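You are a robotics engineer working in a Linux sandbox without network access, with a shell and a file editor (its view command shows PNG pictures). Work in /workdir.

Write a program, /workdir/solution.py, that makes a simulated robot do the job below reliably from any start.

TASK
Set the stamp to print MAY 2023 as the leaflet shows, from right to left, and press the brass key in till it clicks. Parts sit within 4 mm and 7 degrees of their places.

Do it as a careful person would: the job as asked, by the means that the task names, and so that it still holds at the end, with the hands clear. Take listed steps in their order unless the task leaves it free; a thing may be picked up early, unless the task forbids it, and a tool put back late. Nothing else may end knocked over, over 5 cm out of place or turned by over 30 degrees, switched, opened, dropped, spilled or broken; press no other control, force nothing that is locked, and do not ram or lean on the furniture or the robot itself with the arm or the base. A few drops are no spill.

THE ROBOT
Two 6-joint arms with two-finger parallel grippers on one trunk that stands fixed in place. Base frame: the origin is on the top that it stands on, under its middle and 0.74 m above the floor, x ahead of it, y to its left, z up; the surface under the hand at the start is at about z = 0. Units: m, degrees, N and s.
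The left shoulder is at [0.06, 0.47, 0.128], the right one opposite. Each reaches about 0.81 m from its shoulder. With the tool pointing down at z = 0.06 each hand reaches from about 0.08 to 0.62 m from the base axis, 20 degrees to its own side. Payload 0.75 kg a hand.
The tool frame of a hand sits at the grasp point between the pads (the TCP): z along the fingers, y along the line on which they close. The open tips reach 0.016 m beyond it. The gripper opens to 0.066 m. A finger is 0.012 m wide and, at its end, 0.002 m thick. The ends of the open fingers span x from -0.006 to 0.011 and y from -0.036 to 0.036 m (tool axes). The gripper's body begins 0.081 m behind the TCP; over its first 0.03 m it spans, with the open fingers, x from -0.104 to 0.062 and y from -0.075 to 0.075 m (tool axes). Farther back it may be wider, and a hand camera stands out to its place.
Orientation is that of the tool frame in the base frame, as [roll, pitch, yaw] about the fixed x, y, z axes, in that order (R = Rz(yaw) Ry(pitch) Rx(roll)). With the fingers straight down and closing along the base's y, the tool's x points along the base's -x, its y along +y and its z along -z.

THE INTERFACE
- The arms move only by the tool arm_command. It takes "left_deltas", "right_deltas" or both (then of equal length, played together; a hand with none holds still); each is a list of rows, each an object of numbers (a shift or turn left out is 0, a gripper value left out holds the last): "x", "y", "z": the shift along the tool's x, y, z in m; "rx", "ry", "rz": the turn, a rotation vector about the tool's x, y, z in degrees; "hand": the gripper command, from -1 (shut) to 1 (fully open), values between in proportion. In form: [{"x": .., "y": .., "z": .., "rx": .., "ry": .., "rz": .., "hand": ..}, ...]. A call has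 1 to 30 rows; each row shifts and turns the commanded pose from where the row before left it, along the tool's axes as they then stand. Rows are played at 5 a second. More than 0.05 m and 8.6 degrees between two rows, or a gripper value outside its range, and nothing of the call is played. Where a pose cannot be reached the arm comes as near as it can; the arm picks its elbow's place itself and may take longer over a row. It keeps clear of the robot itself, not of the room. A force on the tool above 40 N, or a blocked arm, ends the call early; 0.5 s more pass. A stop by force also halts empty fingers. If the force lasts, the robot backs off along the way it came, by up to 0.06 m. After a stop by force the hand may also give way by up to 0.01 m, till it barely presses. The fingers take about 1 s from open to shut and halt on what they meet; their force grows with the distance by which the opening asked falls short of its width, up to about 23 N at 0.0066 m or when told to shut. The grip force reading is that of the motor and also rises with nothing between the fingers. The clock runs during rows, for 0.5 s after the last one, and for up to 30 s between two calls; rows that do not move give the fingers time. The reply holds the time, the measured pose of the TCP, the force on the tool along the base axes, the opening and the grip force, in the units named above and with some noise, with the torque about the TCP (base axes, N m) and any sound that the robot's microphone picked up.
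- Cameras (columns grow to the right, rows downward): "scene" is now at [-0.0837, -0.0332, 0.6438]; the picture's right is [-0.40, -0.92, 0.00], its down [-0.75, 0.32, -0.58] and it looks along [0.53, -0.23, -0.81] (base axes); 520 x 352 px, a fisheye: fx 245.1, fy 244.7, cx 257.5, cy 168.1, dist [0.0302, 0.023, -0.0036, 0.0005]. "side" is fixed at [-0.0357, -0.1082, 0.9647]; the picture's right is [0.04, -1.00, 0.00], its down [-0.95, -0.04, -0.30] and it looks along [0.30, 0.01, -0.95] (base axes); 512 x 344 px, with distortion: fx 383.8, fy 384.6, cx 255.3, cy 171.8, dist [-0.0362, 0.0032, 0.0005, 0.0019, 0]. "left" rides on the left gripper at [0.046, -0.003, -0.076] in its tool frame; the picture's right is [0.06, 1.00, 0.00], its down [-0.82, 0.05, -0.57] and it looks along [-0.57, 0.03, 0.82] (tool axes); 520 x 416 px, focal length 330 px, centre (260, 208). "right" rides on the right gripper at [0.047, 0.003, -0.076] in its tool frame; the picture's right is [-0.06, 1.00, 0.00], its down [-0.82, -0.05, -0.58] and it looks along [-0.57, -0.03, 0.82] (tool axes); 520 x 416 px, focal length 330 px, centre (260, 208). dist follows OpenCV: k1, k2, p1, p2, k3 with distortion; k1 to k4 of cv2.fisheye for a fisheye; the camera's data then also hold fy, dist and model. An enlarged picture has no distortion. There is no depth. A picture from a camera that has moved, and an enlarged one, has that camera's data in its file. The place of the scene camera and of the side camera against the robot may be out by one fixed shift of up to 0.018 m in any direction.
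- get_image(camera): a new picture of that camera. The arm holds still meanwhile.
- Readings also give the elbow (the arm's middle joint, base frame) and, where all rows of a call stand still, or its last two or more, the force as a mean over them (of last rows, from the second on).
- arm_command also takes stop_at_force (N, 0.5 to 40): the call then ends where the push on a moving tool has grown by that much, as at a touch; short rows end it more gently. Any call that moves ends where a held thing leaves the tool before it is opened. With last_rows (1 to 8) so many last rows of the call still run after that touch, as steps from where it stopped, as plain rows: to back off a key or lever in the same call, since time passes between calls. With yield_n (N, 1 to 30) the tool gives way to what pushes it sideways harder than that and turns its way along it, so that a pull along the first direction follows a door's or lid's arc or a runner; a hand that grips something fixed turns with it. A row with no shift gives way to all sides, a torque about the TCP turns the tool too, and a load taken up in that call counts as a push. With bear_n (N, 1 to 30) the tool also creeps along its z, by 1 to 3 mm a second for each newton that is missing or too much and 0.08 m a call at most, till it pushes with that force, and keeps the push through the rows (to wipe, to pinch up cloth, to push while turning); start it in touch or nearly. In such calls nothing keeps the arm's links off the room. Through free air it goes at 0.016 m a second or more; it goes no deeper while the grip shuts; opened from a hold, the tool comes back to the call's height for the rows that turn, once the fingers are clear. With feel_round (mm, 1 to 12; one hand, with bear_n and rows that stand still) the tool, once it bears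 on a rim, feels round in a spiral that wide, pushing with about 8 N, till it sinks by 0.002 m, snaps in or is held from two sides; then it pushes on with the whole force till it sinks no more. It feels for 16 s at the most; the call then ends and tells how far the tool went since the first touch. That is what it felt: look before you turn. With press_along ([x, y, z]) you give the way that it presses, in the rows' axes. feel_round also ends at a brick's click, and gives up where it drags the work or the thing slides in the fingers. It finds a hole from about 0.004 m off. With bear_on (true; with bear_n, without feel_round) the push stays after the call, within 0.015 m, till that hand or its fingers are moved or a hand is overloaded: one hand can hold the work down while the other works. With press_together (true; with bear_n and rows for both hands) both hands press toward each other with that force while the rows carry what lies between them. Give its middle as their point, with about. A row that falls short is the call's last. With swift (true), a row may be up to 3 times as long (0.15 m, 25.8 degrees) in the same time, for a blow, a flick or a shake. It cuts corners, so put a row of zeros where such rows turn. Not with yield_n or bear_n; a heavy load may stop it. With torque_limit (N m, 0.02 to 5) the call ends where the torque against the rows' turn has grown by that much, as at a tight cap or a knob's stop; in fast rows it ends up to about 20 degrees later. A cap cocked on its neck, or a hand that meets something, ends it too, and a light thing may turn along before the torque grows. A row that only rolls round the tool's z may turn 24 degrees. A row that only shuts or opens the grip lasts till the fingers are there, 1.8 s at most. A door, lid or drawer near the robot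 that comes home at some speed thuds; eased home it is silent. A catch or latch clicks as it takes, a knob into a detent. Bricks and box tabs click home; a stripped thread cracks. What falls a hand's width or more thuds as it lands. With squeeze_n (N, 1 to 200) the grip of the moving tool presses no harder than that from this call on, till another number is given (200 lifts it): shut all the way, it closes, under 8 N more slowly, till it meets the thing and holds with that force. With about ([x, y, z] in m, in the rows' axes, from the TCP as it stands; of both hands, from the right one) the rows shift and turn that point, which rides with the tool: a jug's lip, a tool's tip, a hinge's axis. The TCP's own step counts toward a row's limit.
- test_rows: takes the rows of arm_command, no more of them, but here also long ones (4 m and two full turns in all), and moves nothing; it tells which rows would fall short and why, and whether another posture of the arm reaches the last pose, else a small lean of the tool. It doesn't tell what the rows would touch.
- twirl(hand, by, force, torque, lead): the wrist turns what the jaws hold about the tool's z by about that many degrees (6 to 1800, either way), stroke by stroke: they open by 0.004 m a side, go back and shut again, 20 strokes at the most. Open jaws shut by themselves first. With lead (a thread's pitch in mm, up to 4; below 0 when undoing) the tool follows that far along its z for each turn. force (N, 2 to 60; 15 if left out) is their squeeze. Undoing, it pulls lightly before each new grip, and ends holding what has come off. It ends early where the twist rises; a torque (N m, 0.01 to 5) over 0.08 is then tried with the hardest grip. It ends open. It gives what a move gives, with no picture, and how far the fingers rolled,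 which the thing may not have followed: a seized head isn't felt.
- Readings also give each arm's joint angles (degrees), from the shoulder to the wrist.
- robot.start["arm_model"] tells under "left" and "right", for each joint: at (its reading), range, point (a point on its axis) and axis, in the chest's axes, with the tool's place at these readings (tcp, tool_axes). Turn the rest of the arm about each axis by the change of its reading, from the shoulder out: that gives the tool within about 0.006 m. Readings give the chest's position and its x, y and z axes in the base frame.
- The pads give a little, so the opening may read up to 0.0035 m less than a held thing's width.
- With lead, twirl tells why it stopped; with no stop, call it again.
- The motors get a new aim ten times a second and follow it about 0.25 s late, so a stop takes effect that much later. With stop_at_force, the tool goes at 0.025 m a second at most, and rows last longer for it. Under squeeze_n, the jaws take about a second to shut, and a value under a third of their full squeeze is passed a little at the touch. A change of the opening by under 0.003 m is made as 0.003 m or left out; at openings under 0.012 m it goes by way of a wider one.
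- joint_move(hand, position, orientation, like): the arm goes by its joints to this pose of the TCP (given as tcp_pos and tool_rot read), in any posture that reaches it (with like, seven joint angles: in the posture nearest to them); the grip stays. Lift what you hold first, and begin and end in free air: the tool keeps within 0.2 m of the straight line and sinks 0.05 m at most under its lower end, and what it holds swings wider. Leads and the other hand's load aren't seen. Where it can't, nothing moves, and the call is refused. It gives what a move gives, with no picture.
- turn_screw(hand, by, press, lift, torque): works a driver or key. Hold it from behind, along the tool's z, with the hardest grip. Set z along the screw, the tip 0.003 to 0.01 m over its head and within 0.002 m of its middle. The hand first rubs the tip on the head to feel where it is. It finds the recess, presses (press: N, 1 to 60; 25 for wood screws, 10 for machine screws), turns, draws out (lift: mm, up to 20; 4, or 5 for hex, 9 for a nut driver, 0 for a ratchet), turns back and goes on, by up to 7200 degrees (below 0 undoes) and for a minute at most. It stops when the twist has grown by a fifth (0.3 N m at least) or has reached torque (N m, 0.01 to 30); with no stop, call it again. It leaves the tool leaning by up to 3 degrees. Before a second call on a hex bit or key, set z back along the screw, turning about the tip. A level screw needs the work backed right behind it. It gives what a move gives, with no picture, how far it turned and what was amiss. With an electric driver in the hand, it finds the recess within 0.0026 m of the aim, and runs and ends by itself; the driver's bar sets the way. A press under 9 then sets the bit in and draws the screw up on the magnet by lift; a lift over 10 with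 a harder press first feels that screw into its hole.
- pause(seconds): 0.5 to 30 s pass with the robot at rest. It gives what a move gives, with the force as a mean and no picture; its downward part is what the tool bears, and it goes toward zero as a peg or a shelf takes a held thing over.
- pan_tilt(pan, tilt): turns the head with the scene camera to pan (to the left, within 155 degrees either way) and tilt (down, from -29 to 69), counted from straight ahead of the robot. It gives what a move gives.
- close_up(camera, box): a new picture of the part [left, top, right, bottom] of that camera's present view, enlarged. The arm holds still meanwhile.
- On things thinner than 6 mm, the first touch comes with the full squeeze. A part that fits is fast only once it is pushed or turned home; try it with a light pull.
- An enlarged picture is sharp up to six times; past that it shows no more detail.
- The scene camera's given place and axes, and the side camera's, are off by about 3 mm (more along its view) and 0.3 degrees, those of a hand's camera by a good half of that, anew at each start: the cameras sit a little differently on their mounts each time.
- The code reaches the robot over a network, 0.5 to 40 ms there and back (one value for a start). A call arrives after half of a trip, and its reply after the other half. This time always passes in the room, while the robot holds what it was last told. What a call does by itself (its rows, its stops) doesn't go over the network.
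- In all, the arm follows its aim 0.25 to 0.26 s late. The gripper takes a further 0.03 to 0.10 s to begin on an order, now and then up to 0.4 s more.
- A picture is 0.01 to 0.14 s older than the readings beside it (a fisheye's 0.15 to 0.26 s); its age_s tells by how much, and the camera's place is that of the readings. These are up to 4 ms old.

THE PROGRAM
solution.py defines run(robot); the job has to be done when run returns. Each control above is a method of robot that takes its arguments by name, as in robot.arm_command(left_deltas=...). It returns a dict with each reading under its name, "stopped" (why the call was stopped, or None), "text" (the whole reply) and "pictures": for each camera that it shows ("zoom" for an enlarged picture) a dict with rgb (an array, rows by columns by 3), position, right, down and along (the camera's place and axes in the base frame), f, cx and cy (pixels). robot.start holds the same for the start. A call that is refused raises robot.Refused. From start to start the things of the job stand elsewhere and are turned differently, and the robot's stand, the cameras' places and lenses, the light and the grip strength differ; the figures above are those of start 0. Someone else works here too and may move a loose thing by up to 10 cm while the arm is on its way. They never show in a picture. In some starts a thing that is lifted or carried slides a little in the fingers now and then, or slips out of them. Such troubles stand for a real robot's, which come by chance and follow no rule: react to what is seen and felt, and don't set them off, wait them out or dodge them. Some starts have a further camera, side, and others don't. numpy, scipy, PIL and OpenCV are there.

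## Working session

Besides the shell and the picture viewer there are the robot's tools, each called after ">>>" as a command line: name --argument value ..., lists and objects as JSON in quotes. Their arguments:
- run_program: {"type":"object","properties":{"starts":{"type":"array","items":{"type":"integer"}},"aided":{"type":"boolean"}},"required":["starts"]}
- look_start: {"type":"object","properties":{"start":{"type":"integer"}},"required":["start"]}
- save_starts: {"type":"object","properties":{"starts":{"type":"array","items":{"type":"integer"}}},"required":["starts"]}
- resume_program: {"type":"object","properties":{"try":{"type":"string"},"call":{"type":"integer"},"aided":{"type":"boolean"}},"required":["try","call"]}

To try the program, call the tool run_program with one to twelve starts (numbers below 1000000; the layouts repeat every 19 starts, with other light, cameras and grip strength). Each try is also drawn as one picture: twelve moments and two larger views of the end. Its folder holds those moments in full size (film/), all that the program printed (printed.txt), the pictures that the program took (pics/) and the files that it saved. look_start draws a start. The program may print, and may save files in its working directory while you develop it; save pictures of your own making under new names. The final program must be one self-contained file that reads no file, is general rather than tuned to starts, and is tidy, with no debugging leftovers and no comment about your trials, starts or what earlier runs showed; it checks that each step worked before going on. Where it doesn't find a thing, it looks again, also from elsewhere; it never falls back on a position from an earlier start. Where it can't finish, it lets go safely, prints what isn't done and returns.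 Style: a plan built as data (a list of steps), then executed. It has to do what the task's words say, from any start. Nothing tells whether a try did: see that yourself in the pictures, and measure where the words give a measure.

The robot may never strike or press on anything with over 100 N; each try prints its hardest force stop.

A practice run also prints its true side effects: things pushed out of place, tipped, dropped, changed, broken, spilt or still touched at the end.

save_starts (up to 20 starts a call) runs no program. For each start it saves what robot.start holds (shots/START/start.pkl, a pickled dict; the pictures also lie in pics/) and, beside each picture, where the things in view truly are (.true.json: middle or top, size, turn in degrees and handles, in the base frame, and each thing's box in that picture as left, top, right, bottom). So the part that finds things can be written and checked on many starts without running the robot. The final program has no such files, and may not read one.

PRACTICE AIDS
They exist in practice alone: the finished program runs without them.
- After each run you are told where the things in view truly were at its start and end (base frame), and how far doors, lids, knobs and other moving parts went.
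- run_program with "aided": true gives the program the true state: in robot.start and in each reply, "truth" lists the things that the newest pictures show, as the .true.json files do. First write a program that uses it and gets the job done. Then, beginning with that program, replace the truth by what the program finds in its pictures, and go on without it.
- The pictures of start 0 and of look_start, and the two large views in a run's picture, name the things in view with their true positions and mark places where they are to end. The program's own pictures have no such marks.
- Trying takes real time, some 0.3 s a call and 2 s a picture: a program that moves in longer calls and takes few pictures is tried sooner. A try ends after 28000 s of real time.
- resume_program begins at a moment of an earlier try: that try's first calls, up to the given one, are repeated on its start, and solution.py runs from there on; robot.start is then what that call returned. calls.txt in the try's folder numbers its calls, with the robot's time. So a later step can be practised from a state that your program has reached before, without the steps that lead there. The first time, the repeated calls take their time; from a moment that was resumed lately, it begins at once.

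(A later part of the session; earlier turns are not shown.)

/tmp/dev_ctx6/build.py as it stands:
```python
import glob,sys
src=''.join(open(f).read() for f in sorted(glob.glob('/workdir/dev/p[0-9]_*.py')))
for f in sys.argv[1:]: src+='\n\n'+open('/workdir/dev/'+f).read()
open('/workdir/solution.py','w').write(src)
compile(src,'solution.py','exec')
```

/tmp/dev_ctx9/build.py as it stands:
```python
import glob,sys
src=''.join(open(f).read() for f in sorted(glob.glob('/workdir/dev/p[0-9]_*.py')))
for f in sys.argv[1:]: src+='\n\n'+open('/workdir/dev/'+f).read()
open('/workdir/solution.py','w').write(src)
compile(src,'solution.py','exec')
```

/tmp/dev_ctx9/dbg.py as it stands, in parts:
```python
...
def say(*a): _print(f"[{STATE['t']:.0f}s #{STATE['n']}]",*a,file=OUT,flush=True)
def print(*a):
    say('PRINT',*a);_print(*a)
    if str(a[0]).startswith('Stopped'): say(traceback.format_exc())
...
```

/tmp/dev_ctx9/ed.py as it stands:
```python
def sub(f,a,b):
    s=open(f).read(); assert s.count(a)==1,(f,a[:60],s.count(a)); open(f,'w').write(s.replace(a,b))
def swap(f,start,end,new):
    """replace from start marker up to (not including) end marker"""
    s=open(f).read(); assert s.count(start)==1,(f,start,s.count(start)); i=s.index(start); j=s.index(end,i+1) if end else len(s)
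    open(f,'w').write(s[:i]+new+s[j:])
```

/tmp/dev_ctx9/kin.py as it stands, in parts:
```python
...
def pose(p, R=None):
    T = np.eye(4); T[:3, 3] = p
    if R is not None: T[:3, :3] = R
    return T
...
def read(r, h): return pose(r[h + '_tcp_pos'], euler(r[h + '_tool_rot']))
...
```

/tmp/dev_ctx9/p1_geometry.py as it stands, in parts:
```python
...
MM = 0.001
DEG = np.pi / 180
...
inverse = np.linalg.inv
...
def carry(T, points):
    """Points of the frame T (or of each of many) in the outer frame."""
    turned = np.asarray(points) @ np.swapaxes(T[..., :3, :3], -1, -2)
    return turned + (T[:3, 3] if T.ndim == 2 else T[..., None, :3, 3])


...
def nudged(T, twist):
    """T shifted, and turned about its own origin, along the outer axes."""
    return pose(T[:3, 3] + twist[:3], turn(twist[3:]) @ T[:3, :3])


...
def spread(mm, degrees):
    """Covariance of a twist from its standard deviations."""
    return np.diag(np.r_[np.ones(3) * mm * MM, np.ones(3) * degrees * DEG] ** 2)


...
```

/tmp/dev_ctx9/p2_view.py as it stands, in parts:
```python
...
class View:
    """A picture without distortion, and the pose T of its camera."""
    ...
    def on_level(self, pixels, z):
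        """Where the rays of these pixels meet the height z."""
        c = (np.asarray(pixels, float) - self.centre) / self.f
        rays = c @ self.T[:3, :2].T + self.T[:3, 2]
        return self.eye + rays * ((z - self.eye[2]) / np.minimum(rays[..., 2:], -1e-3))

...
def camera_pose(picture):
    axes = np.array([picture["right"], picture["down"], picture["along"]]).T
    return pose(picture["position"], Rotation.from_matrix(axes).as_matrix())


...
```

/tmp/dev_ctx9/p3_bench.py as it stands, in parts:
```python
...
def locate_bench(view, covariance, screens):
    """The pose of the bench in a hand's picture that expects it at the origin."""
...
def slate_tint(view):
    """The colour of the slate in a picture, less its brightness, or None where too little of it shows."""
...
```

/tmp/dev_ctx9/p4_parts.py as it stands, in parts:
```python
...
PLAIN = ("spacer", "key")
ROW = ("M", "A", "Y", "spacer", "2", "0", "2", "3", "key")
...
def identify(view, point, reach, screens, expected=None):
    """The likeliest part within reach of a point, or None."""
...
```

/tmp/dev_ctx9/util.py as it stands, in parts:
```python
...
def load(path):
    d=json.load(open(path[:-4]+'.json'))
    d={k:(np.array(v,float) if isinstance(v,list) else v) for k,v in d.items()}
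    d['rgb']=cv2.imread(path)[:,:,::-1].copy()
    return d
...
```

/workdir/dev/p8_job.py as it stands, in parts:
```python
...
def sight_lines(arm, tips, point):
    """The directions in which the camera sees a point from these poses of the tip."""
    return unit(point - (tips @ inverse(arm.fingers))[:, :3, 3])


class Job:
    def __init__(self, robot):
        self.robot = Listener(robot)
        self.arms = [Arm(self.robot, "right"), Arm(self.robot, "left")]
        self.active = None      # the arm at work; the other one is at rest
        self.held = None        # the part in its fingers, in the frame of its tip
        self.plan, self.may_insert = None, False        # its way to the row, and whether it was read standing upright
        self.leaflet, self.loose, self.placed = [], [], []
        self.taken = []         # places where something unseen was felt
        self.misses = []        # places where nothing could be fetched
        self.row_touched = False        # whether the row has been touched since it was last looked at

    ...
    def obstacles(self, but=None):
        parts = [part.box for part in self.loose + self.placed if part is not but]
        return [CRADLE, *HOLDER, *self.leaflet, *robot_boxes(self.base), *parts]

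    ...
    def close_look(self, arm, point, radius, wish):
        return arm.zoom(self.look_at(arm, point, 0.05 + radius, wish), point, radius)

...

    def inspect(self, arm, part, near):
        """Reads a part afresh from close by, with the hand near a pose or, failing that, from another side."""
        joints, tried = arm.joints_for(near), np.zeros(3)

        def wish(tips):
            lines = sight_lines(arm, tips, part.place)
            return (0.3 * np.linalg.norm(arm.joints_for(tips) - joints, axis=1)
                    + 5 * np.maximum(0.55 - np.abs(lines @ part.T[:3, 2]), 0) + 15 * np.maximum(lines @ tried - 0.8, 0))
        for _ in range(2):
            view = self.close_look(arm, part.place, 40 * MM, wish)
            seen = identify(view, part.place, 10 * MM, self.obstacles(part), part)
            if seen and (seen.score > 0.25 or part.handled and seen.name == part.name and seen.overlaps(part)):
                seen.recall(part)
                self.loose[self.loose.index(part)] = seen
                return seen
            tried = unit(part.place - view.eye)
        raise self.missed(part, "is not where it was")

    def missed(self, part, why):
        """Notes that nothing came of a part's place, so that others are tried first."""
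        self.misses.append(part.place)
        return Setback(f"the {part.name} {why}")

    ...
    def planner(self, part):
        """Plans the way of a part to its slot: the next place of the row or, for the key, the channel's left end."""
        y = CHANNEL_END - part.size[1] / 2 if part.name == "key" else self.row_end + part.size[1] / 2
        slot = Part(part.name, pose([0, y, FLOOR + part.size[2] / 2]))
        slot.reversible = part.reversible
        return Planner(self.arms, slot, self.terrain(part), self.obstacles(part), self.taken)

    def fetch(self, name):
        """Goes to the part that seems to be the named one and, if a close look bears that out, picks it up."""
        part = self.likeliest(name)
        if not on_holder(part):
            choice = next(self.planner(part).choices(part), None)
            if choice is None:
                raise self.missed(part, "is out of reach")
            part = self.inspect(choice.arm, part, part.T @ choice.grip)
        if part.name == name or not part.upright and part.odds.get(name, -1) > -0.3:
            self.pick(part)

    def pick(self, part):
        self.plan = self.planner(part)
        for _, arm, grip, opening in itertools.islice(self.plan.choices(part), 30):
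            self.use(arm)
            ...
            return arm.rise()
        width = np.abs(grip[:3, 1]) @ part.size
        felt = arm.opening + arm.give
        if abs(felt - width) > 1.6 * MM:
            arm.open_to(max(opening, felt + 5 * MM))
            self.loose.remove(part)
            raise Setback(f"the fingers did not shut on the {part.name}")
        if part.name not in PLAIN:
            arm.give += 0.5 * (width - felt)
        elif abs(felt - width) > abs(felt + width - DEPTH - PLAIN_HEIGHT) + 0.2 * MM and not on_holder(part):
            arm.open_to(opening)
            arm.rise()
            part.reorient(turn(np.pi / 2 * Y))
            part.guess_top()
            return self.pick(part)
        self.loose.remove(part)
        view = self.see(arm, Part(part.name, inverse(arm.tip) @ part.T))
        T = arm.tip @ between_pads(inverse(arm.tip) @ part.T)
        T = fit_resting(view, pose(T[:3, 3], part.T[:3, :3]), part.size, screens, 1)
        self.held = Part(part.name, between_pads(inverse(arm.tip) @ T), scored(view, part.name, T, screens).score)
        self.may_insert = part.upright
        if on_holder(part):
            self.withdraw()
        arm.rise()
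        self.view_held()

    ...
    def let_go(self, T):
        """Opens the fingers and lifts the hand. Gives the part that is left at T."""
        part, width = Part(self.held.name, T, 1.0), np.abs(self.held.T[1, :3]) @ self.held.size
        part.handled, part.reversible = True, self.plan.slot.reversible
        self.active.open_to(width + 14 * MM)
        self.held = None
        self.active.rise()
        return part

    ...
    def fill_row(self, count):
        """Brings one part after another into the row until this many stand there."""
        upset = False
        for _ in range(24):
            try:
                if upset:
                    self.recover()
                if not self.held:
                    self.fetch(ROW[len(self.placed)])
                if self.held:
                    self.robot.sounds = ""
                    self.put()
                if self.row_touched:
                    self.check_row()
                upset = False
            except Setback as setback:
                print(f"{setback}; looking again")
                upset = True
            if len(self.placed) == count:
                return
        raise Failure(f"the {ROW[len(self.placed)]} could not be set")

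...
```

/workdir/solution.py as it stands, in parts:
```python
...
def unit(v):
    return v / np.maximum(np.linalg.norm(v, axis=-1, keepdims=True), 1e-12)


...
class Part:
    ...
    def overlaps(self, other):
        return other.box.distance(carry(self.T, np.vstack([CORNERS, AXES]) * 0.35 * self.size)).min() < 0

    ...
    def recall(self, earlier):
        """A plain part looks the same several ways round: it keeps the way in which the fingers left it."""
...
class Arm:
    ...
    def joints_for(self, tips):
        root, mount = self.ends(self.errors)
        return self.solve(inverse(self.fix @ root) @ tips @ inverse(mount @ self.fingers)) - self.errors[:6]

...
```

```bash
cd /workdir/dev; cat p3_bench.py | sed -n 1,175p | grep -n "def \|^[A-Z]" ; cat util.py | head -30; cat > d1.py <<'E'
from lib import *
R='/workdir/runs/042_start1023/pics/'
H=pose([0.200,-0.025,0])
for a,b,pt in(('518_right','519_zoom',(0.371,-0.215,0.008)),('557_right','558_zoom',(0.29,-0.205,0.027)),('561_right','562_zoom',(0.29,-0.205,0.027)),('647_right','648_zoom',(0.29,-0.205,0.027))):
    v=View(load(R+a+'.png'));v.T=inverse(H)@v.T
    m=v.rgb.mean(-1)<60;v.blind=cv2.dilate(cv2.morphologyEx(m.astype(np.uint8),cv2.MORPH_OPEN,np.ones((15,15))),np.ones((9,9)))
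    best=None
    for k in range(30):
        rng=np.random.default_rng(k)
        T0=nudged(v.T,rng.normal(size=6)*np.r_[[6*MM]*3,[2*DEG]*3]*(k>0));w=copy.copy(v);w.T=T0
        f=locate_bench(w,spread(12,3),[])
        if best is None or f.support>best[0]: best=f.support,inverse(f.T)@T0
    v.T=best[1];z=View(load(R+b+'.png'));z.T=v.T@inverse(camera_pose(load(R+a+'.png')))@z.T
    t=slate_tint(v)
    if t is not None: z.log-=t
    p=identify(z,carry(inverse(H),pt),14*MM,[])
    print(a,round(best[0],2),p.name,round(p.score,2),p.place/MM,p.T[2,:3],{k:round(x,2) for k,x in p.odds.items()})
E
PYTHONPATH=. python3 d1.py
```

```text
6:SLATE = slab((-80, 140), (-270, 270), (0, 14))
7:LABEL = slab((62.5, 108), (-60.4, 60.4), (14, 14.2))
8:CRADLE = slab((-27.6, 27.6), (-83.7, 83.7), (14, 21.8))
9:SLATE_TOP, FLOOR, RAIL_TOP = 14 * MM, 34 * MM, 45 * MM
10:CHANNEL_END = 66.95 * MM
11:LEAFLET_WIDTH, LEAFLET_LEAN = 0.42, 27 * DEG
12:HOLDER = [slab((-19, 19), (-75, 75), (14, 34)),
17:def rim(box, side, kind):
23:def outline(box, eye):
29:def slate_segments(eye):
33:def rail_segments():
38:def bench_model(screens=(), rails=False):
39:    def model(view, T):
45:def short_edges(view, T, model):
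51:def short_match(view, T, edges, screens):
60:def locate_bench(view, covariance, screens):
86:def level_of(place):
91:def grid(xs, ys, z):
95:def pale_patch(view, xs, ys, z, pattern, yaws):
109:def find_slate(view):
111:    def pattern(points):
119:def slate_tint(view):
130:def find_leaflet(view):
132:    def pattern(points):
141:def robot_boxes(base):
155:    def __init__(self, boxes, base):
165:    def cells(self, points):
168:    def headroom(self, tips, points):
import json,cv2,numpy as np,glob,os,sys
from scipy.spatial.transform import Rotation as Rot
sys.path.insert(0,'/workdir')
from mont import mont
def load(path):
    d=json.load(open(path[:-4]+'.json'))
    d={k:(np.array(v,float) if isinstance(v,list) else v) for k,v in d.items()}
    d['rgb']=cv2.imread(path)[:,:,::-1].copy()
    return d
def camRt(p):
    R=np.array([p['right'],p['down'],p['along']]).T
    u,_,v=np.linalg.svd(R)
    return u@v,np.array(p['position'])
def proj(p,R,t,X):
    c=(np.asarray(X)-t)@R
    return c[...,:2]/c[...,2:]*p['f']+[p['cx'],p['cy']]
def rect(hx,hy,z,c=(0,0)):
    P=np.array([[-hx,-hy,z],[hx,-hy,z],[hx,hy,z],[-hx,hy,z]],float);P[:,:2]+=c
    return [(P[i],P[(i+1)%4]) for i in range(4)]
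def draw(im,p,R,t,segs,col=(0,255,0),s=1):
    for a,b in segs:
        X=a+np.linspace(0,1,40)[:,None]*(b-a)
        c=(X-t)@R
        X=X[c[:,2]>0.02]
        if len(X)<2: continue
        uv=(proj(p,R,t,X)+0.5)*s-0.5
        uv=np.clip(uv,-5000,5000)
        cv2.polylines(im,[np.round(uv*16).astype(np.int32)],False,col,1,cv2.LINE_AA,4)
import pickle
def data(run):Traceback (most recent call last):
  File "/workdir/dev/d1.py", line 1, in <module>
    from lib import *
  File "/workdir/dev/lib.py", line 2, in <module>
    from util import load,data,mont,bgr
  File "/workdir/dev/util.py", line 1, in <module>
    import json,cv2,numpy as np,glob,os,sys
ModuleNotFoundError: No module named 'cv2'
```

```bash
cd /workdir/dev; python3 d1.py
```

```text
Traceback (most recent call last):
  File "/workdir/dev/d1.py", line 17, in <module>
    print(a,round(best[0],2),p.name,round(p.score,2),p.place/MM,p.T[2,:3],{k:round(x,2) for k,x in p.odds.items()})
                             ^^^^^^
AttributeError: 'NoneType' object has no attribute 'name'
```

```bash
cd /workdir/dev; cat > d1.py <<'E'
from lib import *
R='/workdir/runs/042_start1023/pics/'
H=pose([0.200,-0.025,0])
for a,b,pt in(('518_right','519_zoom',(0.371,-0.215,0.008)),('557_right','558_zoom',(0.29,-0.205,0.027)),('561_right','562_zoom',(0.29,-0.205,0.027)),('647_right','648_zoom',(0.29,-0.205,0.027))):
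  for k in range(4):
    v=View(load(R+a+'.png'));v.T=inverse(H)@v.T
    m=v.rgb.mean(-1)<60;v.blind=cv2.dilate(cv2.morphologyEx(m.astype(np.uint8),cv2.MORPH_OPEN,np.ones((15,15))),np.ones((9,9)))
    if a=='518_right':
        rng=np.random.default_rng(k);v.T=nudged(v.T,rng.normal(size=6)*np.r_[[2*MM]*3,[1*DEG]*3]*(k>0));s=0
    else:
        if k: continue
        f=locate_bench(v,spread(12,3),[]);v.T=inverse(f.T)@v.T;s=f.support
    z=View(load(R+b+'.png'));z.T=v.T@inverse(camera_pose(load(R+a+'.png')))@z.T
    P=z.on_level(z.size/2,pt[2])
    p=identify(z,P,14*MM,[])
    print(a,round(s,2),P/MM,p and (p.name,round(p.score,2),p.place/MM,p.T[2,:3],{k:round(x,2) for k,x in p.odds.items()}))
E
python3 d1.py
```

```text
518_right 0 [ 162.69 -202.66    8.  ] ('3', np.float64(0.64), array([ 165.08, -201.85,    6.22]), array([ 0., -1.,  0.]), {'U': np.float64(-0.59), 'A': np.float64(-0.54), '4': np.float64(-0.63), 'spacer': np.float64(-0.84), 'Y': np.float64(-0.58), 'key': np.float64(-0.77), '3': np.float64(0.0), 'J': np.float64(-0.05), 'M': np.float64(-1.15), 'N': np.float64(-0.63), '2': np.float64(-0.23), '0': np.float64(-0.18)})
518_right 0 [ 159.43 -204.01    8.  ] ('3', np.float64(0.52), array([ 162.01, -202.79,    6.25]), array([ 0., -1., -0.]), {'U': np.float64(-0.25), 'A': np.float64(-0.2), '4': np.float64(-0.5), '3': np.float64(0.0), 'Y': np.float64(-0.45), 'key': np.float64(-0.72), 'spacer': np.float64(-0.74), 'J': np.float64(-0.05), 'M': np.float64(-0.44), '0': np.float64(-0.15), '2': np.float64(-0.14)})
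518_right 0 [ 153.8  -209.22    8.  ] ('A', np.float64(0.29), array([ 151.91, -209.87,   10.  ]), array([ 1., -0., -0.]), {'U': np.float64(-0.05), 'A': np.float64(0.0), 'spacer': np.float64(-0.58), '3': np.float64(-0.16), 'key': np.float64(-0.5), '4': np.float64(-0.21), 'Y': np.float64(-0.16), 'J': np.float64(-0.21), 'N': np.float64(-0.39), 'M': np.float64(-0.35), '0': np.float64(-0.2), '2': np.float64(-0.12)})
518_right 0 [ 169.09 -209.34    8.  ] ('0', np.float64(0.55), array([ 170.18, -209.  ,    6.98]), array([ 0., -1., -0.]), {'U': np.float64(-0.54), 'A': np.float64(-0.49), 'spacer': np.float64(-0.78), '4': np.float64(-0.43), 'key': np.float64(-0.66), 'Y': np.float64(-0.38), '3': np.float64(-0.03), 'J': np.float64(-0.08), 'M': np.float64(-0.66), 'N': np.float64(-0.52), '2': np.float64(-0.01), '0': np.float64(0.0)})
557_right 0.87 [  90.04 -181.57   27.  ] ('J', np.float64(0.85), array([  90.01, -181.18,   26.39]), array([0., 0., 1.]), {'4': np.float64(-0.65), 'Y': np.float64(-0.7), 'key': np.float64(-1.65), 'spacer': np.float64(-1.24), 'M': np.float64(-1.2), 'U': np.float64(-1.13), '0': np.float64(-1.43), 'N': np.float64(-1.07), 'A': np.float64(-0.91), 'J': np.float64(0.0), '2': np.float64(-0.72), '3': np.float64(-0.29)})
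561_right 0.91 [  90.31 -182.41   27.  ] ('J', np.float64(0.85), array([  89.94, -181.37,   26.38]), array([-0.,  0.,  1.]), {'4': np.float64(-0.63), 'M': np.float64(-1.58), 'Y': np.float64(-0.75), 'N': np.float64(-1.56), 'A': np.float64(-0.93), 'key': np.float64(-1.72), 'spacer': np.float64(-1.23), 'U': np.float64(-1.16), '3': np.float64(-0.32), '0': np.float64(-1.52), 'J': np.float64(0.0), '2': np.float64(-0.74)})
647_right 0.91 [  90.49 -181.47   27.  ] ('J', np.float64(0.85), array([  90.1 , -181.03,   26.38]), array([-0.,  0.,  1.]), {'4': np.float64(-0.61), 'N': np.float64(-1.57), 'Y': np.float64(-0.7), 'key': np.float64(-1.73), 'spacer': np.float64(-1.22), '0': np.float64(-1.52), 'U': np.float64(-1.16), 'M': np.float64(-1.17), 'A': np.float64(-0.9), '2': np.float64(-0.81), 'J': np.float64(0.0), '3': np.float64(-0.31)})
```

```bash
cd /workdir/dev; rm -rf /tmp/dev_ctx10; mkdir /tmp/dev_ctx10; cp p*.py dbg.py /tmp/dev_ctx10/; cat ed.py; cat dbg.py; cat x4.py
```

```text
def sub(f,a,b):
    s=open(f).read(); assert s.count(a)==1,(f,a[:60],s.count(a)); open(f,'w').write(s.replace(a,b))
def swap(f,start,end,new):
    """replace from start marker up to (not including) end marker"""
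    s=open(f).read(); assert s.count(start)==1,(f,start,s.count(start)); i=s.index(start); j=s.index(end,i+1) if end else len(s)
    open(f,'w').write(s[:i]+new+s[j:])
import pickle,time,traceback,resource
np.set_printoptions(precision=1,suppress=True,linewidth=200)
U6=np.array([1000]*3+[57.3]*3);LOG=[];MOVES=[];STATE={'n':0,'t':0,'truth':None,'holder':None};OUT=open('dbg.txt','w')
_print=print;CAP=1600
def say(*a): _print(f"[{STATE['t']:.0f}s #{STATE['n']}]",*a,file=OUT,flush=True)
def print(*a):
    say('PRINT',*a);_print(*a)
    if str(a[0]).startswith('Stopped'): say(traceback.format_exc())
NAMES={'letter m':'M','letter a':'A','letter y':'Y','figure two':'2','figure zero':'0','figure three':'3','letter j':'J','letter n':'N','letter u':'U','figure four':'4','blank spacer':'spacer','locking key':'key'}
def true_of(name,near):
    c=[(np.array(t['centre'])-STATE['holder'],t) for t in STATE['truth'] or [] if NAMES.get(t['name'].replace(' block',''))==name and STATE['holder'] is not None]
    if not c: return ''
    p,t=min(c,key=lambda x:np.linalg.norm(x[0]-near))
    return f"ERR {(near-p+[0,0,0 if name in PLAIN or t.get('tilt',0)>45 else .0006])*1e3} tilt {t.get('tilt')} yaw {t.get('yaw')}"
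class Spy:
    def __init__(s,r): s._r=r
    def __getattr__(s,k):
        f=getattr(s._r,k)
        if k in('start','Refused'): return f
        def g(**kw):
            if STATE['n']>CAP: raise KeyboardInterrupt('call cap')
            r=f(**kw);STATE['n']+=1;STATE['t']=r.get('t',STATE['t'])
            if r.get('truth'):
                STATE['truth']=r['truth']
                for t in r['truth']:
                    if t['name']=='type holder': STATE['holder']=np.array(t['centre'])*[1,1,0]
                    if 'four' in t['name'] and STATE['holder'] is None: STATE['holder']=np.array(t['centre'])*[1,1,0]-[.03,.235,0]
            if r.get('stopped'): say('STOPPED',r['stopped'])
            if k!='test_rows' and 'out of reach' in r['text']: say('SHORT',[l for l in r['text'].split('\n') if 'out of reach' in l][0][-110:])
            if k=='joint_move' and STATE['n']>2: say('RESYNC')
            if r.get('heard'): say('HEARD',k,r['heard'])
            return r
        return g
def wrap(owner,name,after):
    f=getattr(owner,name) if owner else globals()[name]
    def g(*a,**k):
        n=STATE['n'];r=f(*a,**k);after(r,n,*a,**k);return r
    g.__name__=name
    if owner: setattr(owner,name,g)
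    else: globals()[name]=g
def _see(v,n,arm,screens=(),held=None):
    LOG.append(dict(n=STATE['n'],side=arm.side,T=v.T,tip=arm.tip,opening=arm.opening,held=held and (held.name,held.T),score=held and held.score,tint=arm.tint,screens=[(b.T,b.half) for b in screens],truth=STATE['truth'],holder=STATE['holder']))
def _zoom(v,n,arm,view,point,r): LOG[-1].setdefault('zooms',[]).append((v.T,v.f,v.centre,point))
def _loc(f,n,view,cov,screens):
    d=twist_between(view.T,inverse(f.T)@view.T)*U6
    if 0<f.support<.6 or abs(d[:3]).max()>2: say('  locate',round(f.support,2),d)
def _settle(ok,n,arm,goal,*a,**k):
    if STATE['n']-n>5: say('  settle',STATE['n']-n,twist_between(arm.tip,goal)*U6)
def _ins(p,n,job,arm,part,near): say('inspect',arm.side,part.name,'->',p.name,round(p.score,2),'up',p.T[2,:3],p.place*1e3,'moved',(p.place-part.place)*1e3,{k:round(float(v),2) for k,v in p.odds.items() if -.4<v<0},true_of(p.name,p.place))
def _held(p,n,view,tip,held,screens):
    w=tip@p.T;LOG[-1]['fit']=p.T
    say('  held',p.name,f'{held.score:.2f}>{p.score:.2f}','slid',(twist_between(held.T,p.T)*U6)[[0,1,2,4]],'at',w[:3,3]*1e3,'lean',round(np.arctan2(tip[2,0],-tip[2,2])/DEG),true_of(p.name,w[:3,3]))
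def _open(r,n,arm,o):
    if o==0: say('  shut',arm.side,arm.opening,arm.reply[arm.side+'_grasp_force'])
def _follow(r,n,arm,*a): MOVES.append(dict(n=STATE['n'],t=STATE['t'],side=arm.side,aim=arm.aim,joints=arm.joints,tip=arm.tip,cmd=arm.tip_at(arm.aim+SAG),force=arm.force))
wrap(Arm,'see',_see);wrap(Arm,'zoom',_zoom);wrap(None,'locate_bench',_loc);wrap(Arm,'settle',_settle);wrap(Job,'inspect',_ins);wrap(None,'fit_held',_held);wrap(Arm,'open_to',_open);wrap(Arm,'follow',_follow)
wrap(Arm,'bear',lambda r,n,arm,f,goal:say('  bear',twist_between(goal,arm.tip)*U6,'F',arm.force))
wrap(Arm,'lower',lambda r,n,arm,goal:say('  lower',STATE['n']-n,twist_between(goal,arm.tip)*U6,'F',arm.force))
wrap(Arm,'can_visit',lambda ok,n,arm,goal,*a:ok or say('  cannot visit',arm.joints_for(goal)/DEG))
_scored=scored;CH=[]
def scored(view,name,T,screens=()):
    p=_scored(view,name,T,screens)
    import sys
    if sys._getframe(2).f_code.co_name=='bears_out':
        CH.append(p)
        if len(CH)==3:
            p_=max(CH,key=lambda p:p.score);CH.clear();say('CHECK',name,round(p_.score,2),p_.place*1e3,true_of(name,p_.place))
    return p
wrap(Job,'withdraw',lambda r,n,job:say('  withdraw',STATE['n']-n))
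wrap(Job,'search_tile',lambda r,n,job,*a:say('search_tile',a,' '.join(f'{p.name}({p.place[0]*1e3:.0f},{p.place[1]*1e3:.0f}|{p.score:.2f})' for p in job.loose)))
wrap(None,'part_in_channel',lambda p,n,view,name,*a:say('channel',name,p and (round(p.score,2),p.place*1e3,p.T[2,:3],true_of(name,p.place))))
wrap(Job,'survey',lambda r,n,job,*a:say('survey',' '.join(f'{p.name}{"" if p.upright else "~"}({p.place[0]*1e3:.0f},{p.place[1]*1e3:.0f}|{p.score:.2f})' for p in job.loose)))
wrap(Job,'calibrate',lambda r,n,job,side:say('calibrated',side,job.active.errors[:6]/DEG,job.active.errors[6:12]*U6,twist_between(inverse(job.active.mounts[0])@TIP,job.active.fingers)*U6))
PLAN=[(t,getattr(Job,f.__name__),*a) for t,f,*a in PLAN]
_run=run
def run(robot):
    t=time.time()
    try: _run(Spy(robot))
    finally:
        pickle.dump(LOG,open('log.pkl','wb'));pickle.dump(MOVES,open('moves.pkl','wb'));print('sim',round(STATE['t']),'calls',STATE['n'],'real',round(time.time()-t),'cpu',round(time.process_time()),'MB',resource.getrusage(0).ru_maxrss//1024)
def dump_state(job,part,fn):
    pickle.dump(dict(arms=[{k:v for k,v in a.__dict__.items() if k not in('robot','sightings','reply')} for a in job.arms],
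        leaflet=[(b.T,b.half) for b in job.leaflet],loose=[p.__dict__ for p in job.loose],placed=[p.__dict__ for p in job.placed],part=part.__dict__),open(fn,'wb'))
_missed=Job.missed
def missed_(job,part,why):
    if 'reach' in why: dump_state(job,part,f"state{STATE['n']}.pkl")
    return _missed(job,part,why)
Job.missed=missed_
```

```bash
cd /workdir/dev; cat > e1.py <<'E'
from ed import *
f='p8_job.py'
sub(f,'''        self.misses = []        # places where nothing could be fetched
''','''        self.misses = []        # places where the part that is sought could not be fetched
        self.looks = []         # the close looks since a part was last picked up: place and direction
''')
swap(f,'    def inspect(self, arm, part, near):','    def missed(self','''    def inspect(self, arm, part, near):
        """Reads a part afresh from close by, with the hand near a pose or else from a side that has not been tried."""
        def wish(tips):
            lines = sight_lines(arm, tips, part.place)
            tried = [line for place, line in self.looks if np.linalg.norm(place - part.place) < 10 * MM]
            return (0.3 * np.linalg.norm(arm.joints_for(tips) - arm.joints_for(near), axis=1)
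                    + 5 * np.maximum(0.55 - np.abs(lines @ part.T[:3, 2]), 0)
                    + 15 * sum(np.maximum(lines @ line - 0.8, 0) for line in tried))
        for _ in range(2):
            view = self.close_look(arm, part.place, 40 * MM, wish)
            self.looks.append((part.place, unit(part.place - view.eye)))
            seen = identify(view, part.place, 10 * MM, self.obstacles(part), part)
            if seen and (seen.score > 0.25 or part.handled and seen.name == part.name and seen.overlaps(part)):
                seen.recall(part)
                self.loose[self.loose.index(part)] = seen
                return seen
        raise self.missed(part, "is not where it was")

''')
sub(f,'''        slot.reversible = part.reversible
        return Planner''','''        slot.reversible, slot.odds = part.reversible, part.odds
        return Planner''')
sub(f,'''            self.pick(part)

    def pick''','''            self.pick(part)
        else:
            self.misses.append(part.place)

    def pick''')
sub(f,'''            arm.give += 0.5 * (width - felt)
''','''            arm.give += 0.5 * (width - felt) * part.upright
''')
sub(f,'''        self.may_insert = part.upright
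        if on_holder''','''        self.may_insert, self.looks = part.upright, []
        if on_holder''')
sub(f,'''        part.handled, part.reversible = True, self.plan.slot.reversible
''','''        part.handled, part.reversible, part.odds = True, self.plan.slot.reversible, self.plan.slot.odds
''')
sub(f,'''        upset = False
        for _ in range(24):''','''        upset, self.misses = False, []
        for _ in range(24):''')
E
python3 e1.py && python3 build.py dbg.py x4.py && python3 -c "import ast;ast.parse(open('/workdir/solution.py').read())"
```

```text
(no output)
```

```bash
cd /workdir/dev; cat > x5.py <<'E'
# stress: a lying block is misread as its runner-up at the first close look of each fetch series
_best=best_reading;MIS={'on':False,'done':set()}
def best_reading(parts):
    parts=list(parts);b=_best(parts)
    if b and MIS['on'] and not b.upright and b.name not in PLAIN and b.name not in MIS['done']:
        o=[p for p in parts if p.name!=b.name and p.name in ROW and p.name not in PLAIN and not p.upright and p.score>b.score-0.25]
        if o:
            p=max(o,key=lambda p:p.score);p.score=b.score+0.03;MIS['done'].add(b.name);say('MISREAD',b.name,'as',p.name);return _best(parts)
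    return b
_inspect=Job.inspect
def inspect_(job,*a):
    MIS['on']=True
    try: return _inspect(job,*a)
    finally: MIS['on']=False
Job.inspect=inspect_
E
python3 build.py dbg.py x4.py x5.py
```

```text
(no output)
```

>>> run_program --starts '[1023,130,131,132,134,137]' --aided true

```text
start 1023: the program ran to its end; ended at 1136 s after 913 calls; force stops 0; side effects: none; picture: runs/043_start1023/film.png
truly, at the start (base frame, m): letter m block middle [0.2, -0.153, 0.027], turned -54.0 degrees; letter a block middle [0.306, 0.018, 0.027], turned 89.0 degrees; letter y block middle [0.13, 0.011, 0.027], turned -125.0 degrees; blank spacer middle [0.362, -0.035, 0.005], turned 143.0 degrees; figure two block middle [0.084, -0.308, 0.007], turned 97.0 degrees; figure zero block middle [0.245, 0.054, 0.027], turned -61.0 degrees; figure two block middle [0.304, -0.084, 0.027], turned 141.0 degrees; figure three block middle [0.371, -0.215, 0.006], turned 79.0 degrees; locking key middle [0.294, -0.263, 0.021], turned -20.0 degrees; letter j block middle [0.29, -0.205, 0.027], turned -89.0 degrees; letter n block middle [0.23, -0.205, 0.027], turned -91.0 degrees; cloth middle [0.336, 0.725, 0.019], its own corners [[0.416, 0.715, 0.001], [0.372, 0.634, 0.003], [0.228, 0.659, 0.022], [0.361, 0.782, 0.003]], 23% lying open; figure four block middle [0.23, 0.21, 0.027], turned -92.0 degrees; letter u block middle [0.17, 0.21, 0.027], turned -88.0 degrees; stamp leaflet middle [0.481, -0.027, 0.133], turned -90.0 degrees; ink pad block middle [0.16, 0.722, 0.013], turned -90.0 degrees
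truly, at the end (base frame, m): letter m block middle [0.2, -0.082, 0.047], turned -90.0 degrees; letter a block middle [0.201, -0.062, 0.047], turned -90.0 degrees; letter y block middle [0.201, -0.045, 0.047], turned -90.0 degrees; blank spacer middle [0.201, -0.032, 0.045], turned 90.0 degrees; figure two block middle [0.201, 0.007, 0.047], turned -90.0 degrees; figure zero block middle [0.201, -0.007, 0.047], turned 90.0 degrees; figure two block middle [0.201, -0.021, 0.047], turned -90.0 degrees; figure three block middle [0.201, 0.02, 0.047], turned -90.0 degrees; locking key middle [0.2, 0.034, 0.045], turned 90.0 degrees; figure four block middle [0.23, 0.21, 0.027], turned -92.0 degrees; letter j block middle [0.29, -0.205, 0.027], turned -89.0 degrees; letter n block middle [0.23, -0.205, 0.027], turned -91.0 degrees; letter u block middle [0.17, 0.21, 0.027], turned -88.0 degrees; cloth middle [0.336, 0.725, 0.019], its own corners [[0.416, 0.715, 0.001], [0.372, 0.634, 0.003], [0.228, 0.659, 0.022], [0.361, 0.782, 0.003]], 23% lying open; red ink pad lid middle [0.075, 0.647, 0.008], turned -73.0 degrees; ink pad block middle [0.16, 0.722, 0.013], turned -90.0 degrees
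The 3 does not stand in its place; setting it again
the left arm was stopped: stopped in row 6 (left hand): the held thing left the tool; the commanded pose is now the measured one; looking again
The key does not click; turning it over
The stamp is set to MAY 2023 and locked.
sim 1136 calls 913 real 1713 cpu 151 MB 392

start 130: the program ran to its end; ended at 1116 s after 883 calls; force stops 0; side effects: none; picture: runs/043_start130/film.png
truly, at the start (base frame, m): letter m block middle [0.2, -0.153, 0.027], turned -54.0 degrees; letter a block middle [0.306, 0.018, 0.027], turned 89.0 degrees; letter y block middle [0.13, 0.011, 0.027], turned -125.0 degrees; blank spacer middle [0.362, -0.035, 0.005], turned 143.0 degrees; figure two block middle [0.085, -0.308, 0.007], turned 97.0 degrees; figure zero block middle [0.245, 0.054, 0.027], turned -61.0 degrees; figure two block middle [0.304, -0.084, 0.027], turned 141.0 degrees; figure three block middle [0.371, -0.215, 0.006], turned 79.0 degrees; locking key middle [0.294, -0.263, 0.021], turned -20.0 degrees; letter j block middle [0.29, -0.205, 0.027], turned -89.0 degrees; cloth middle [0.336, 0.725, 0.019], its own corners [[0.415, 0.715, 0.001], [0.371, 0.634, 0.003], [0.228, 0.659, 0.022], [0.36, 0.782, 0.003]], 23% lying open; letter n block middle [0.23, -0.205, 0.027], turned -91.0 degrees; figure four block middle [0.23, 0.21, 0.027], turned -92.0 degrees; letter u block middle [0.17, 0.21, 0.027], turned -87.0 degrees
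truly, at the end (base frame, m): letter m block middle [0.2, -0.081, 0.047], turned -90.0 degrees; letter a block middle [0.2, -0.062, 0.047], turned -90.0 degrees; letter y block middle [0.2, -0.045, 0.047], turned -90.0 degrees; blank spacer middle [0.2, -0.032, 0.045], turned 90.0 degrees; figure two block middle [0.2, 0.007, 0.047], turned -90.0 degrees; figure zero block middle [0.2, -0.007, 0.047], turned 90.0 degrees; figure two block middle [0.2, -0.021, 0.047], turned -90.0 degrees; figure three block middle [0.2, 0.02, 0.047], turned -90.0 degrees; locking key middle [0.2, 0.035, 0.045], turned 90.0 degrees; figure four block middle [0.23, 0.21, 0.027], turned -92.0 degrees; letter j block middle [0.29, -0.205, 0.027], turned -89.0 degrees; letter n block middle [0.23, -0.205, 0.027], turned -91.0 degrees; letter u block middle [0.17, 0.21, 0.027], turned -87.0 degrees; cloth middle [0.336, 0.725, 0.019], its own corners [[0.415, 0.715, 0.001], [0.371, 0.634, 0.003], [0.228, 0.659, 0.022], [0.36, 0.782, 0.003]], 23% lying open; red ink pad lid middle [0.075, 0.647, 0.008], turned -73.0 degrees; ink pad block middle [0.16, 0.722, 0.013], turned -90.0 degrees
the A is not where it was; looking again
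The key does not click; turning it over
The stamp is set to MAY 2023 and locked.
sim 1116 calls 883 real 1684 cpu 173 MB 393

start 131: the program ran to its end; ended at 1145 s after 907 calls; force stops 0; side effects: none; picture: runs/043_start131/film.png
truly, at the start (base frame, m): letter m block middle [0.3, 0.041, 0.027], turned -180.0 degrees; letter a block middle [0.093, -0.021, 0.01], turned 82.0 degrees; letter y block middle [0.353, -0.082, 0.01], turned -174.0 degrees; blank spacer middle [0.275, -0.005, 0.025], turned 25.0 degrees; figure two block middle [0.19, -0.32, 0.01], turned 105.0 degrees; figure zero block middle [0.375, -0.187, 0.01], turned 82.0 degrees; figure two block middle [0.16, -0.149, 0.027], turned -48.0 degrees; figure three block middle [0.184, -0.222, 0.027], turned -141.0 degrees; locking key middle [0.128, -0.287, 0.021], turned -102.0 degrees; cloth middle [0.336, 0.725, 0.019], its own corners [[0.416, 0.715, 0.001], [0.372, 0.634, 0.003], [0.228, 0.659, 0.022], [0.361, 0.782, 0.003]], 23% lying open; letter j block middle [0.29, -0.205, 0.027], turned -89.0 degrees; letter n block middle [0.23, -0.205, 0.027], turned -91.0 degrees; figure four block middle [0.23, 0.21, 0.027], turned -92.0 degrees; letter u block middle [0.17, 0.21, 0.027], turned -88.0 degrees; ink pad block middle [0.16, 0.722, 0.013], turned -90.0 degrees; red ink pad lid middle [0.075, 0.647, 0.008], turned -73.0 degrees
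truly, at the end (base frame, m): letter m block middle [0.2, -0.081, 0.047], turned -90.0 degrees; letter a block middle [0.2, -0.061, 0.047], turned -90.0 degrees; letter y block middle [0.2, -0.044, 0.047], turned -90.0 degrees; blank spacer middle [0.2, -0.032, 0.045], turned -90.0 degrees; figure two block middle [0.2, 0.008, 0.047], turned -90.0 degrees; figure zero block middle [0.2, -0.006, 0.047], turned -90.0 degrees; figure two block middle [0.2, -0.02, 0.047], turned -90.0 degrees; figure three block middle [0.2, 0.021, 0.047], turned -90.0 degrees; locking key middle [0.2, 0.035, 0.045], turned -90.0 degrees; figure four block middle [0.23, 0.21, 0.027], turned -92.0 degrees; letter j block middle [0.29, -0.205, 0.027], turned -89.0 degrees; letter n block middle [0.23, -0.205, 0.027], turned -91.0 degrees; letter u block middle [0.17, 0.21, 0.027], turned -88.0 degrees; cloth middle [0.336, 0.725, 0.019], its own corners [[0.416, 0.715, 0.001], [0.372, 0.634, 0.003], [0.228, 0.659, 0.022], [0.361, 0.782, 0.003]], 23% lying open; red ink pad lid middle [0.075, 0.647, 0.008], turned -73.0 degrees; ink pad block middle [0.16, 0.722, 0.013], turned -90.0 degrees
The key does not click; turning it over
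The stamp is set to MAY 2023 and locked.
sim 1145 calls 907 real 1686 cpu 138 MB 393

start 132: the program ran to its end; ended at 943 s after 732 calls; force stops 0; side effects: none; picture: runs/043_start132/film.png
truly, at the start (base frame, m): letter m block middle [0.413, 0.129, 0.027], turned -58.0 degrees; letter a block middle [0.379, 0.09, 0.027], turned 107.0 degrees; letter y block middle [0.286, -0.13, 0.027], turned -88.0 degrees; blank spacer middle [0.226, -0.062, 0.025], turned -67.0 degrees; figure two block middle [0.364, 0.043, 0.027], turned -20.0 degrees; figure zero block middle [0.191, -0.296, 0.013], turned 49.0 degrees; figure two block middle [0.266, 0.098, 0.027], turned 96.0 degrees; figure three block middle [0.187, 0.108, 0.006], turned 131.0 degrees; locking key middle [0.203, -0.174, 0.01], turned -177.0 degrees; letter n block middle [0.33, -0.205, 0.027], turned -91.0 degrees; letter j block middle [0.39, -0.205, 0.027], turned -89.0 degrees; type holder middle [0.3, -0.025, 0.03], turned -90.0 degrees; letter u block middle [0.27, 0.21, 0.027], turned -87.0 degrees; figure four block middle [0.33, 0.21, 0.027], turned -92.0 degrees; typesetting slate middle [0.33, -0.025, 0.011], turned -90.0 degrees; stamp leaflet middle [0.6, 0.004, 0.133], turned -86.0 degrees
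truly, at the end (base frame, m): letter m block middle [0.301, -0.082, 0.047], turned -90.0 degrees; letter a block middle [0.301, -0.062, 0.047], turned -90.0 degrees; letter y block middle [0.301, -0.045, 0.047], turned -90.0 degrees; blank spacer middle [0.301, -0.033, 0.045], turned 90.0 degrees; figure two block middle [0.301, -0.021, 0.047], turned -90.0 degrees; figure zero block middle [0.3, -0.007, 0.047], turned -90.0 degrees; figure two block middle [0.3, 0.007, 0.047], turned -90.0 degrees; figure three block middle [0.3, 0.02, 0.047], turned -90.0 degrees; locking key middle [0.3, 0.034, 0.045], turned -90.0 degrees; letter u block middle [0.27, 0.21, 0.027], turned -87.0 degrees; figure four block middle [0.33, 0.21, 0.027], turned -92.0 degrees; letter n block middle [0.33, -0.205, 0.027], turned -91.0 degrees; red ink pad lid middle [0.175, 0.647, 0.008], turned -73.0 degrees; letter j block middle [0.39, -0.205, 0.027], turned -89.0 degrees; ink pad block middle [0.26, 0.722, 0.013], turned -90.0 degrees; blue ink pad lid middle [0.175, 0.722, 0.008], turned -88.0 degrees
the M is not where it was; looking again
The key does not click; turning it over
The stamp is set to MAY 2023 and locked.
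sim 943 calls 732 real 1469 cpu 156 MB 392

start 134: the program ran to its end; ended at 701 s after 537 calls; force stops 0; side effects: none; picture: runs/043_start134/film.png
truly, at the start (base frame, m): letter m block middle [0.329, 0.049, 0.027], turned -128.0 degrees; letter a block middle [0.158, -0.142, 0.027], turned -30.0 degrees; letter y block middle [0.121, -0.17, 0.027], turned 22.0 degrees; blank spacer middle [0.315, 0.152, 0.025], turned -7.0 degrees; figure two block middle [0.219, 0.122, 0.027], turned -84.0 degrees; figure zero block middle [0.082, 0.061, 0.007], turned 40.0 degrees; figure two block middle [0.248, 0.066, 0.027], turned 158.0 degrees; figure three block middle [0.284, 0.123, 0.027], turned 69.0 degrees; locking key middle [0.259, -0.312, 0.01], turned -86.0 degrees; stamp leaflet middle [0.458, -0.037, 0.133], turned -89.0 degrees; typesetting slate middle [0.23, -0.025, 0.011], turned -90.0 degrees; type holder middle [0.2, -0.025, 0.03], turned -90.0 degrees; letter j block middle [0.29, -0.205, 0.027], turned -89.0 degrees; letter n block middle [0.23, -0.205, 0.027], turned -91.0 degrees; figure four block middle [0.23, 0.21, 0.027], turned -92.0 degrees; letter u block middle [0.17, 0.21, 0.027], turned -87.0 degrees
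truly, at the end (base frame, m): letter m block middle [0.2, -0.082, 0.047], turned -90.0 degrees; letter a block middle [0.2, -0.062, 0.047], turned -90.0 degrees; letter y block middle [0.2, -0.045, 0.047], turned -90.0 degrees; blank spacer middle [0.2, -0.033, 0.045], turned 90.0 degrees; figure two block middle [0.2, -0.021, 0.047], turned -90.0 degrees; figure zero block middle [0.2, -0.007, 0.047], turned 90.0 degrees; figure two block middle [0.2, 0.007, 0.047], turned -90.0 degrees; figure three block middle [0.2, 0.02, 0.047], turned -90.0 degrees; locking key middle [0.2, 0.034, 0.045], turned 91.0 degrees; letter j block middle [0.29, -0.205, 0.027], turned -89.0 degrees; figure four block middle [0.23, 0.21, 0.027], turned -92.0 degrees; letter n block middle [0.23, -0.205, 0.027], turned -91.0 degrees; letter u block middle [0.17, 0.21, 0.027], turned -87.0 degrees; cloth middle [0.336, 0.725, 0.019], its own corners [[0.415, 0.715, 0.001], [0.371, 0.634, 0.003], [0.228, 0.659, 0.022], [0.36, 0.782, 0.003]], 23% lying open; ink pad block middle [0.16, 0.722, 0.013], turned -90.0 degrees; blue ink pad lid middle [0.075, 0.722, 0.008], turned -88.0 degrees
the M is not where it was; looking again
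The stamp is set to MAY 2023 and locked.
sim 701 calls 537 real 1104 cpu 122 MB 384

start 137: the program ran to its end; ended at 865 s after 712 calls; force stops 0; side effects: none; picture: runs/043_start137/film.png
truly, at the start (base frame, m): letter m block middle [0.096, -0.048, 0.027], turned 137.0 degrees; letter a block middle [0.282, -0.141, 0.027], turned 53.0 degrees; letter y block middle [0.225, -0.264, 0.027], turned -57.0 degrees; blank spacer middle [0.083, -0.095, 0.025], turned -136.0 degrees; figure two block middle [0.254, -0.09, 0.027], turned -176.0 degrees; figure zero block middle [0.251, -0.016, 0.027], turned 25.0 degrees; figure two block middle [0.274, 0.029, 0.027], turned 9.0 degrees; figure three block middle [0.215, 0.016, 0.027], turned -46.0 degrees; locking key middle [0.308, -0.19, 0.011], turned -10.0 degrees; stamp leaflet middle [0.452, -0.059, 0.133], turned -93.0 degrees; type holder middle [0.15, -0.025, 0.03], turned -90.0 degrees; typesetting slate middle [0.18, -0.025, 0.011], turned -90.0 degrees; letter j block middle [0.24, -0.205, 0.027], turned -89.0 degrees; letter n block middle [0.18, -0.205, 0.027], turned -91.0 degrees; figure four block middle [0.18, 0.21, 0.027], turned -92.0 degrees; letter u block middle [0.12, 0.21, 0.027], turned -87.0 degrees
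truly, at the end (base frame, m): letter m block middle [0.151, -0.081, 0.047], turned -90.0 degrees; letter a block middle [0.151, -0.062, 0.047], turned -90.0 degrees; letter y block middle [0.151, -0.045, 0.047], turned -90.0 degrees; blank spacer middle [0.151, -0.032, 0.045], turned 90.0 degrees; figure two block middle [0.15, -0.021, 0.047], turned -90.0 degrees; figure zero block middle [0.15, -0.006, 0.047], turned 90.0 degrees; figure two block middle [0.15, 0.008, 0.047], turned -90.0 degrees; figure three block middle [0.151, 0.021, 0.047], turned -90.0 degrees; locking key middle [0.15, 0.035, 0.045], turned 90.0 degrees; letter j block middle [0.24, -0.205, 0.027], turned -89.0 degrees; figure four block middle [0.18, 0.21, 0.027], turned -92.0 degrees; letter n block middle [0.18, -0.205, 0.027], turned -91.0 degrees; letter u block middle [0.12, 0.21, 0.027], turned -87.0 degrees; cloth middle [0.286, 0.725, 0.019], its own corners [[0.365, 0.715, 0.001], [0.321, 0.634, 0.003], [0.178, 0.659, 0.022], [0.31, 0.782, 0.003]], 23% lying open; red ink pad lid middle [0.025, 0.647, 0.008], turned -73.0 degrees; ink pad block middle [0.11, 0.722, 0.013], turned -90.0 degrees
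the 2 is not where it was; looking again
The key does not click; turning it over
The stamp is set to MAY 2023 and locked.
sim 865 calls 712 real 1345 cpu 122 MB 391
```

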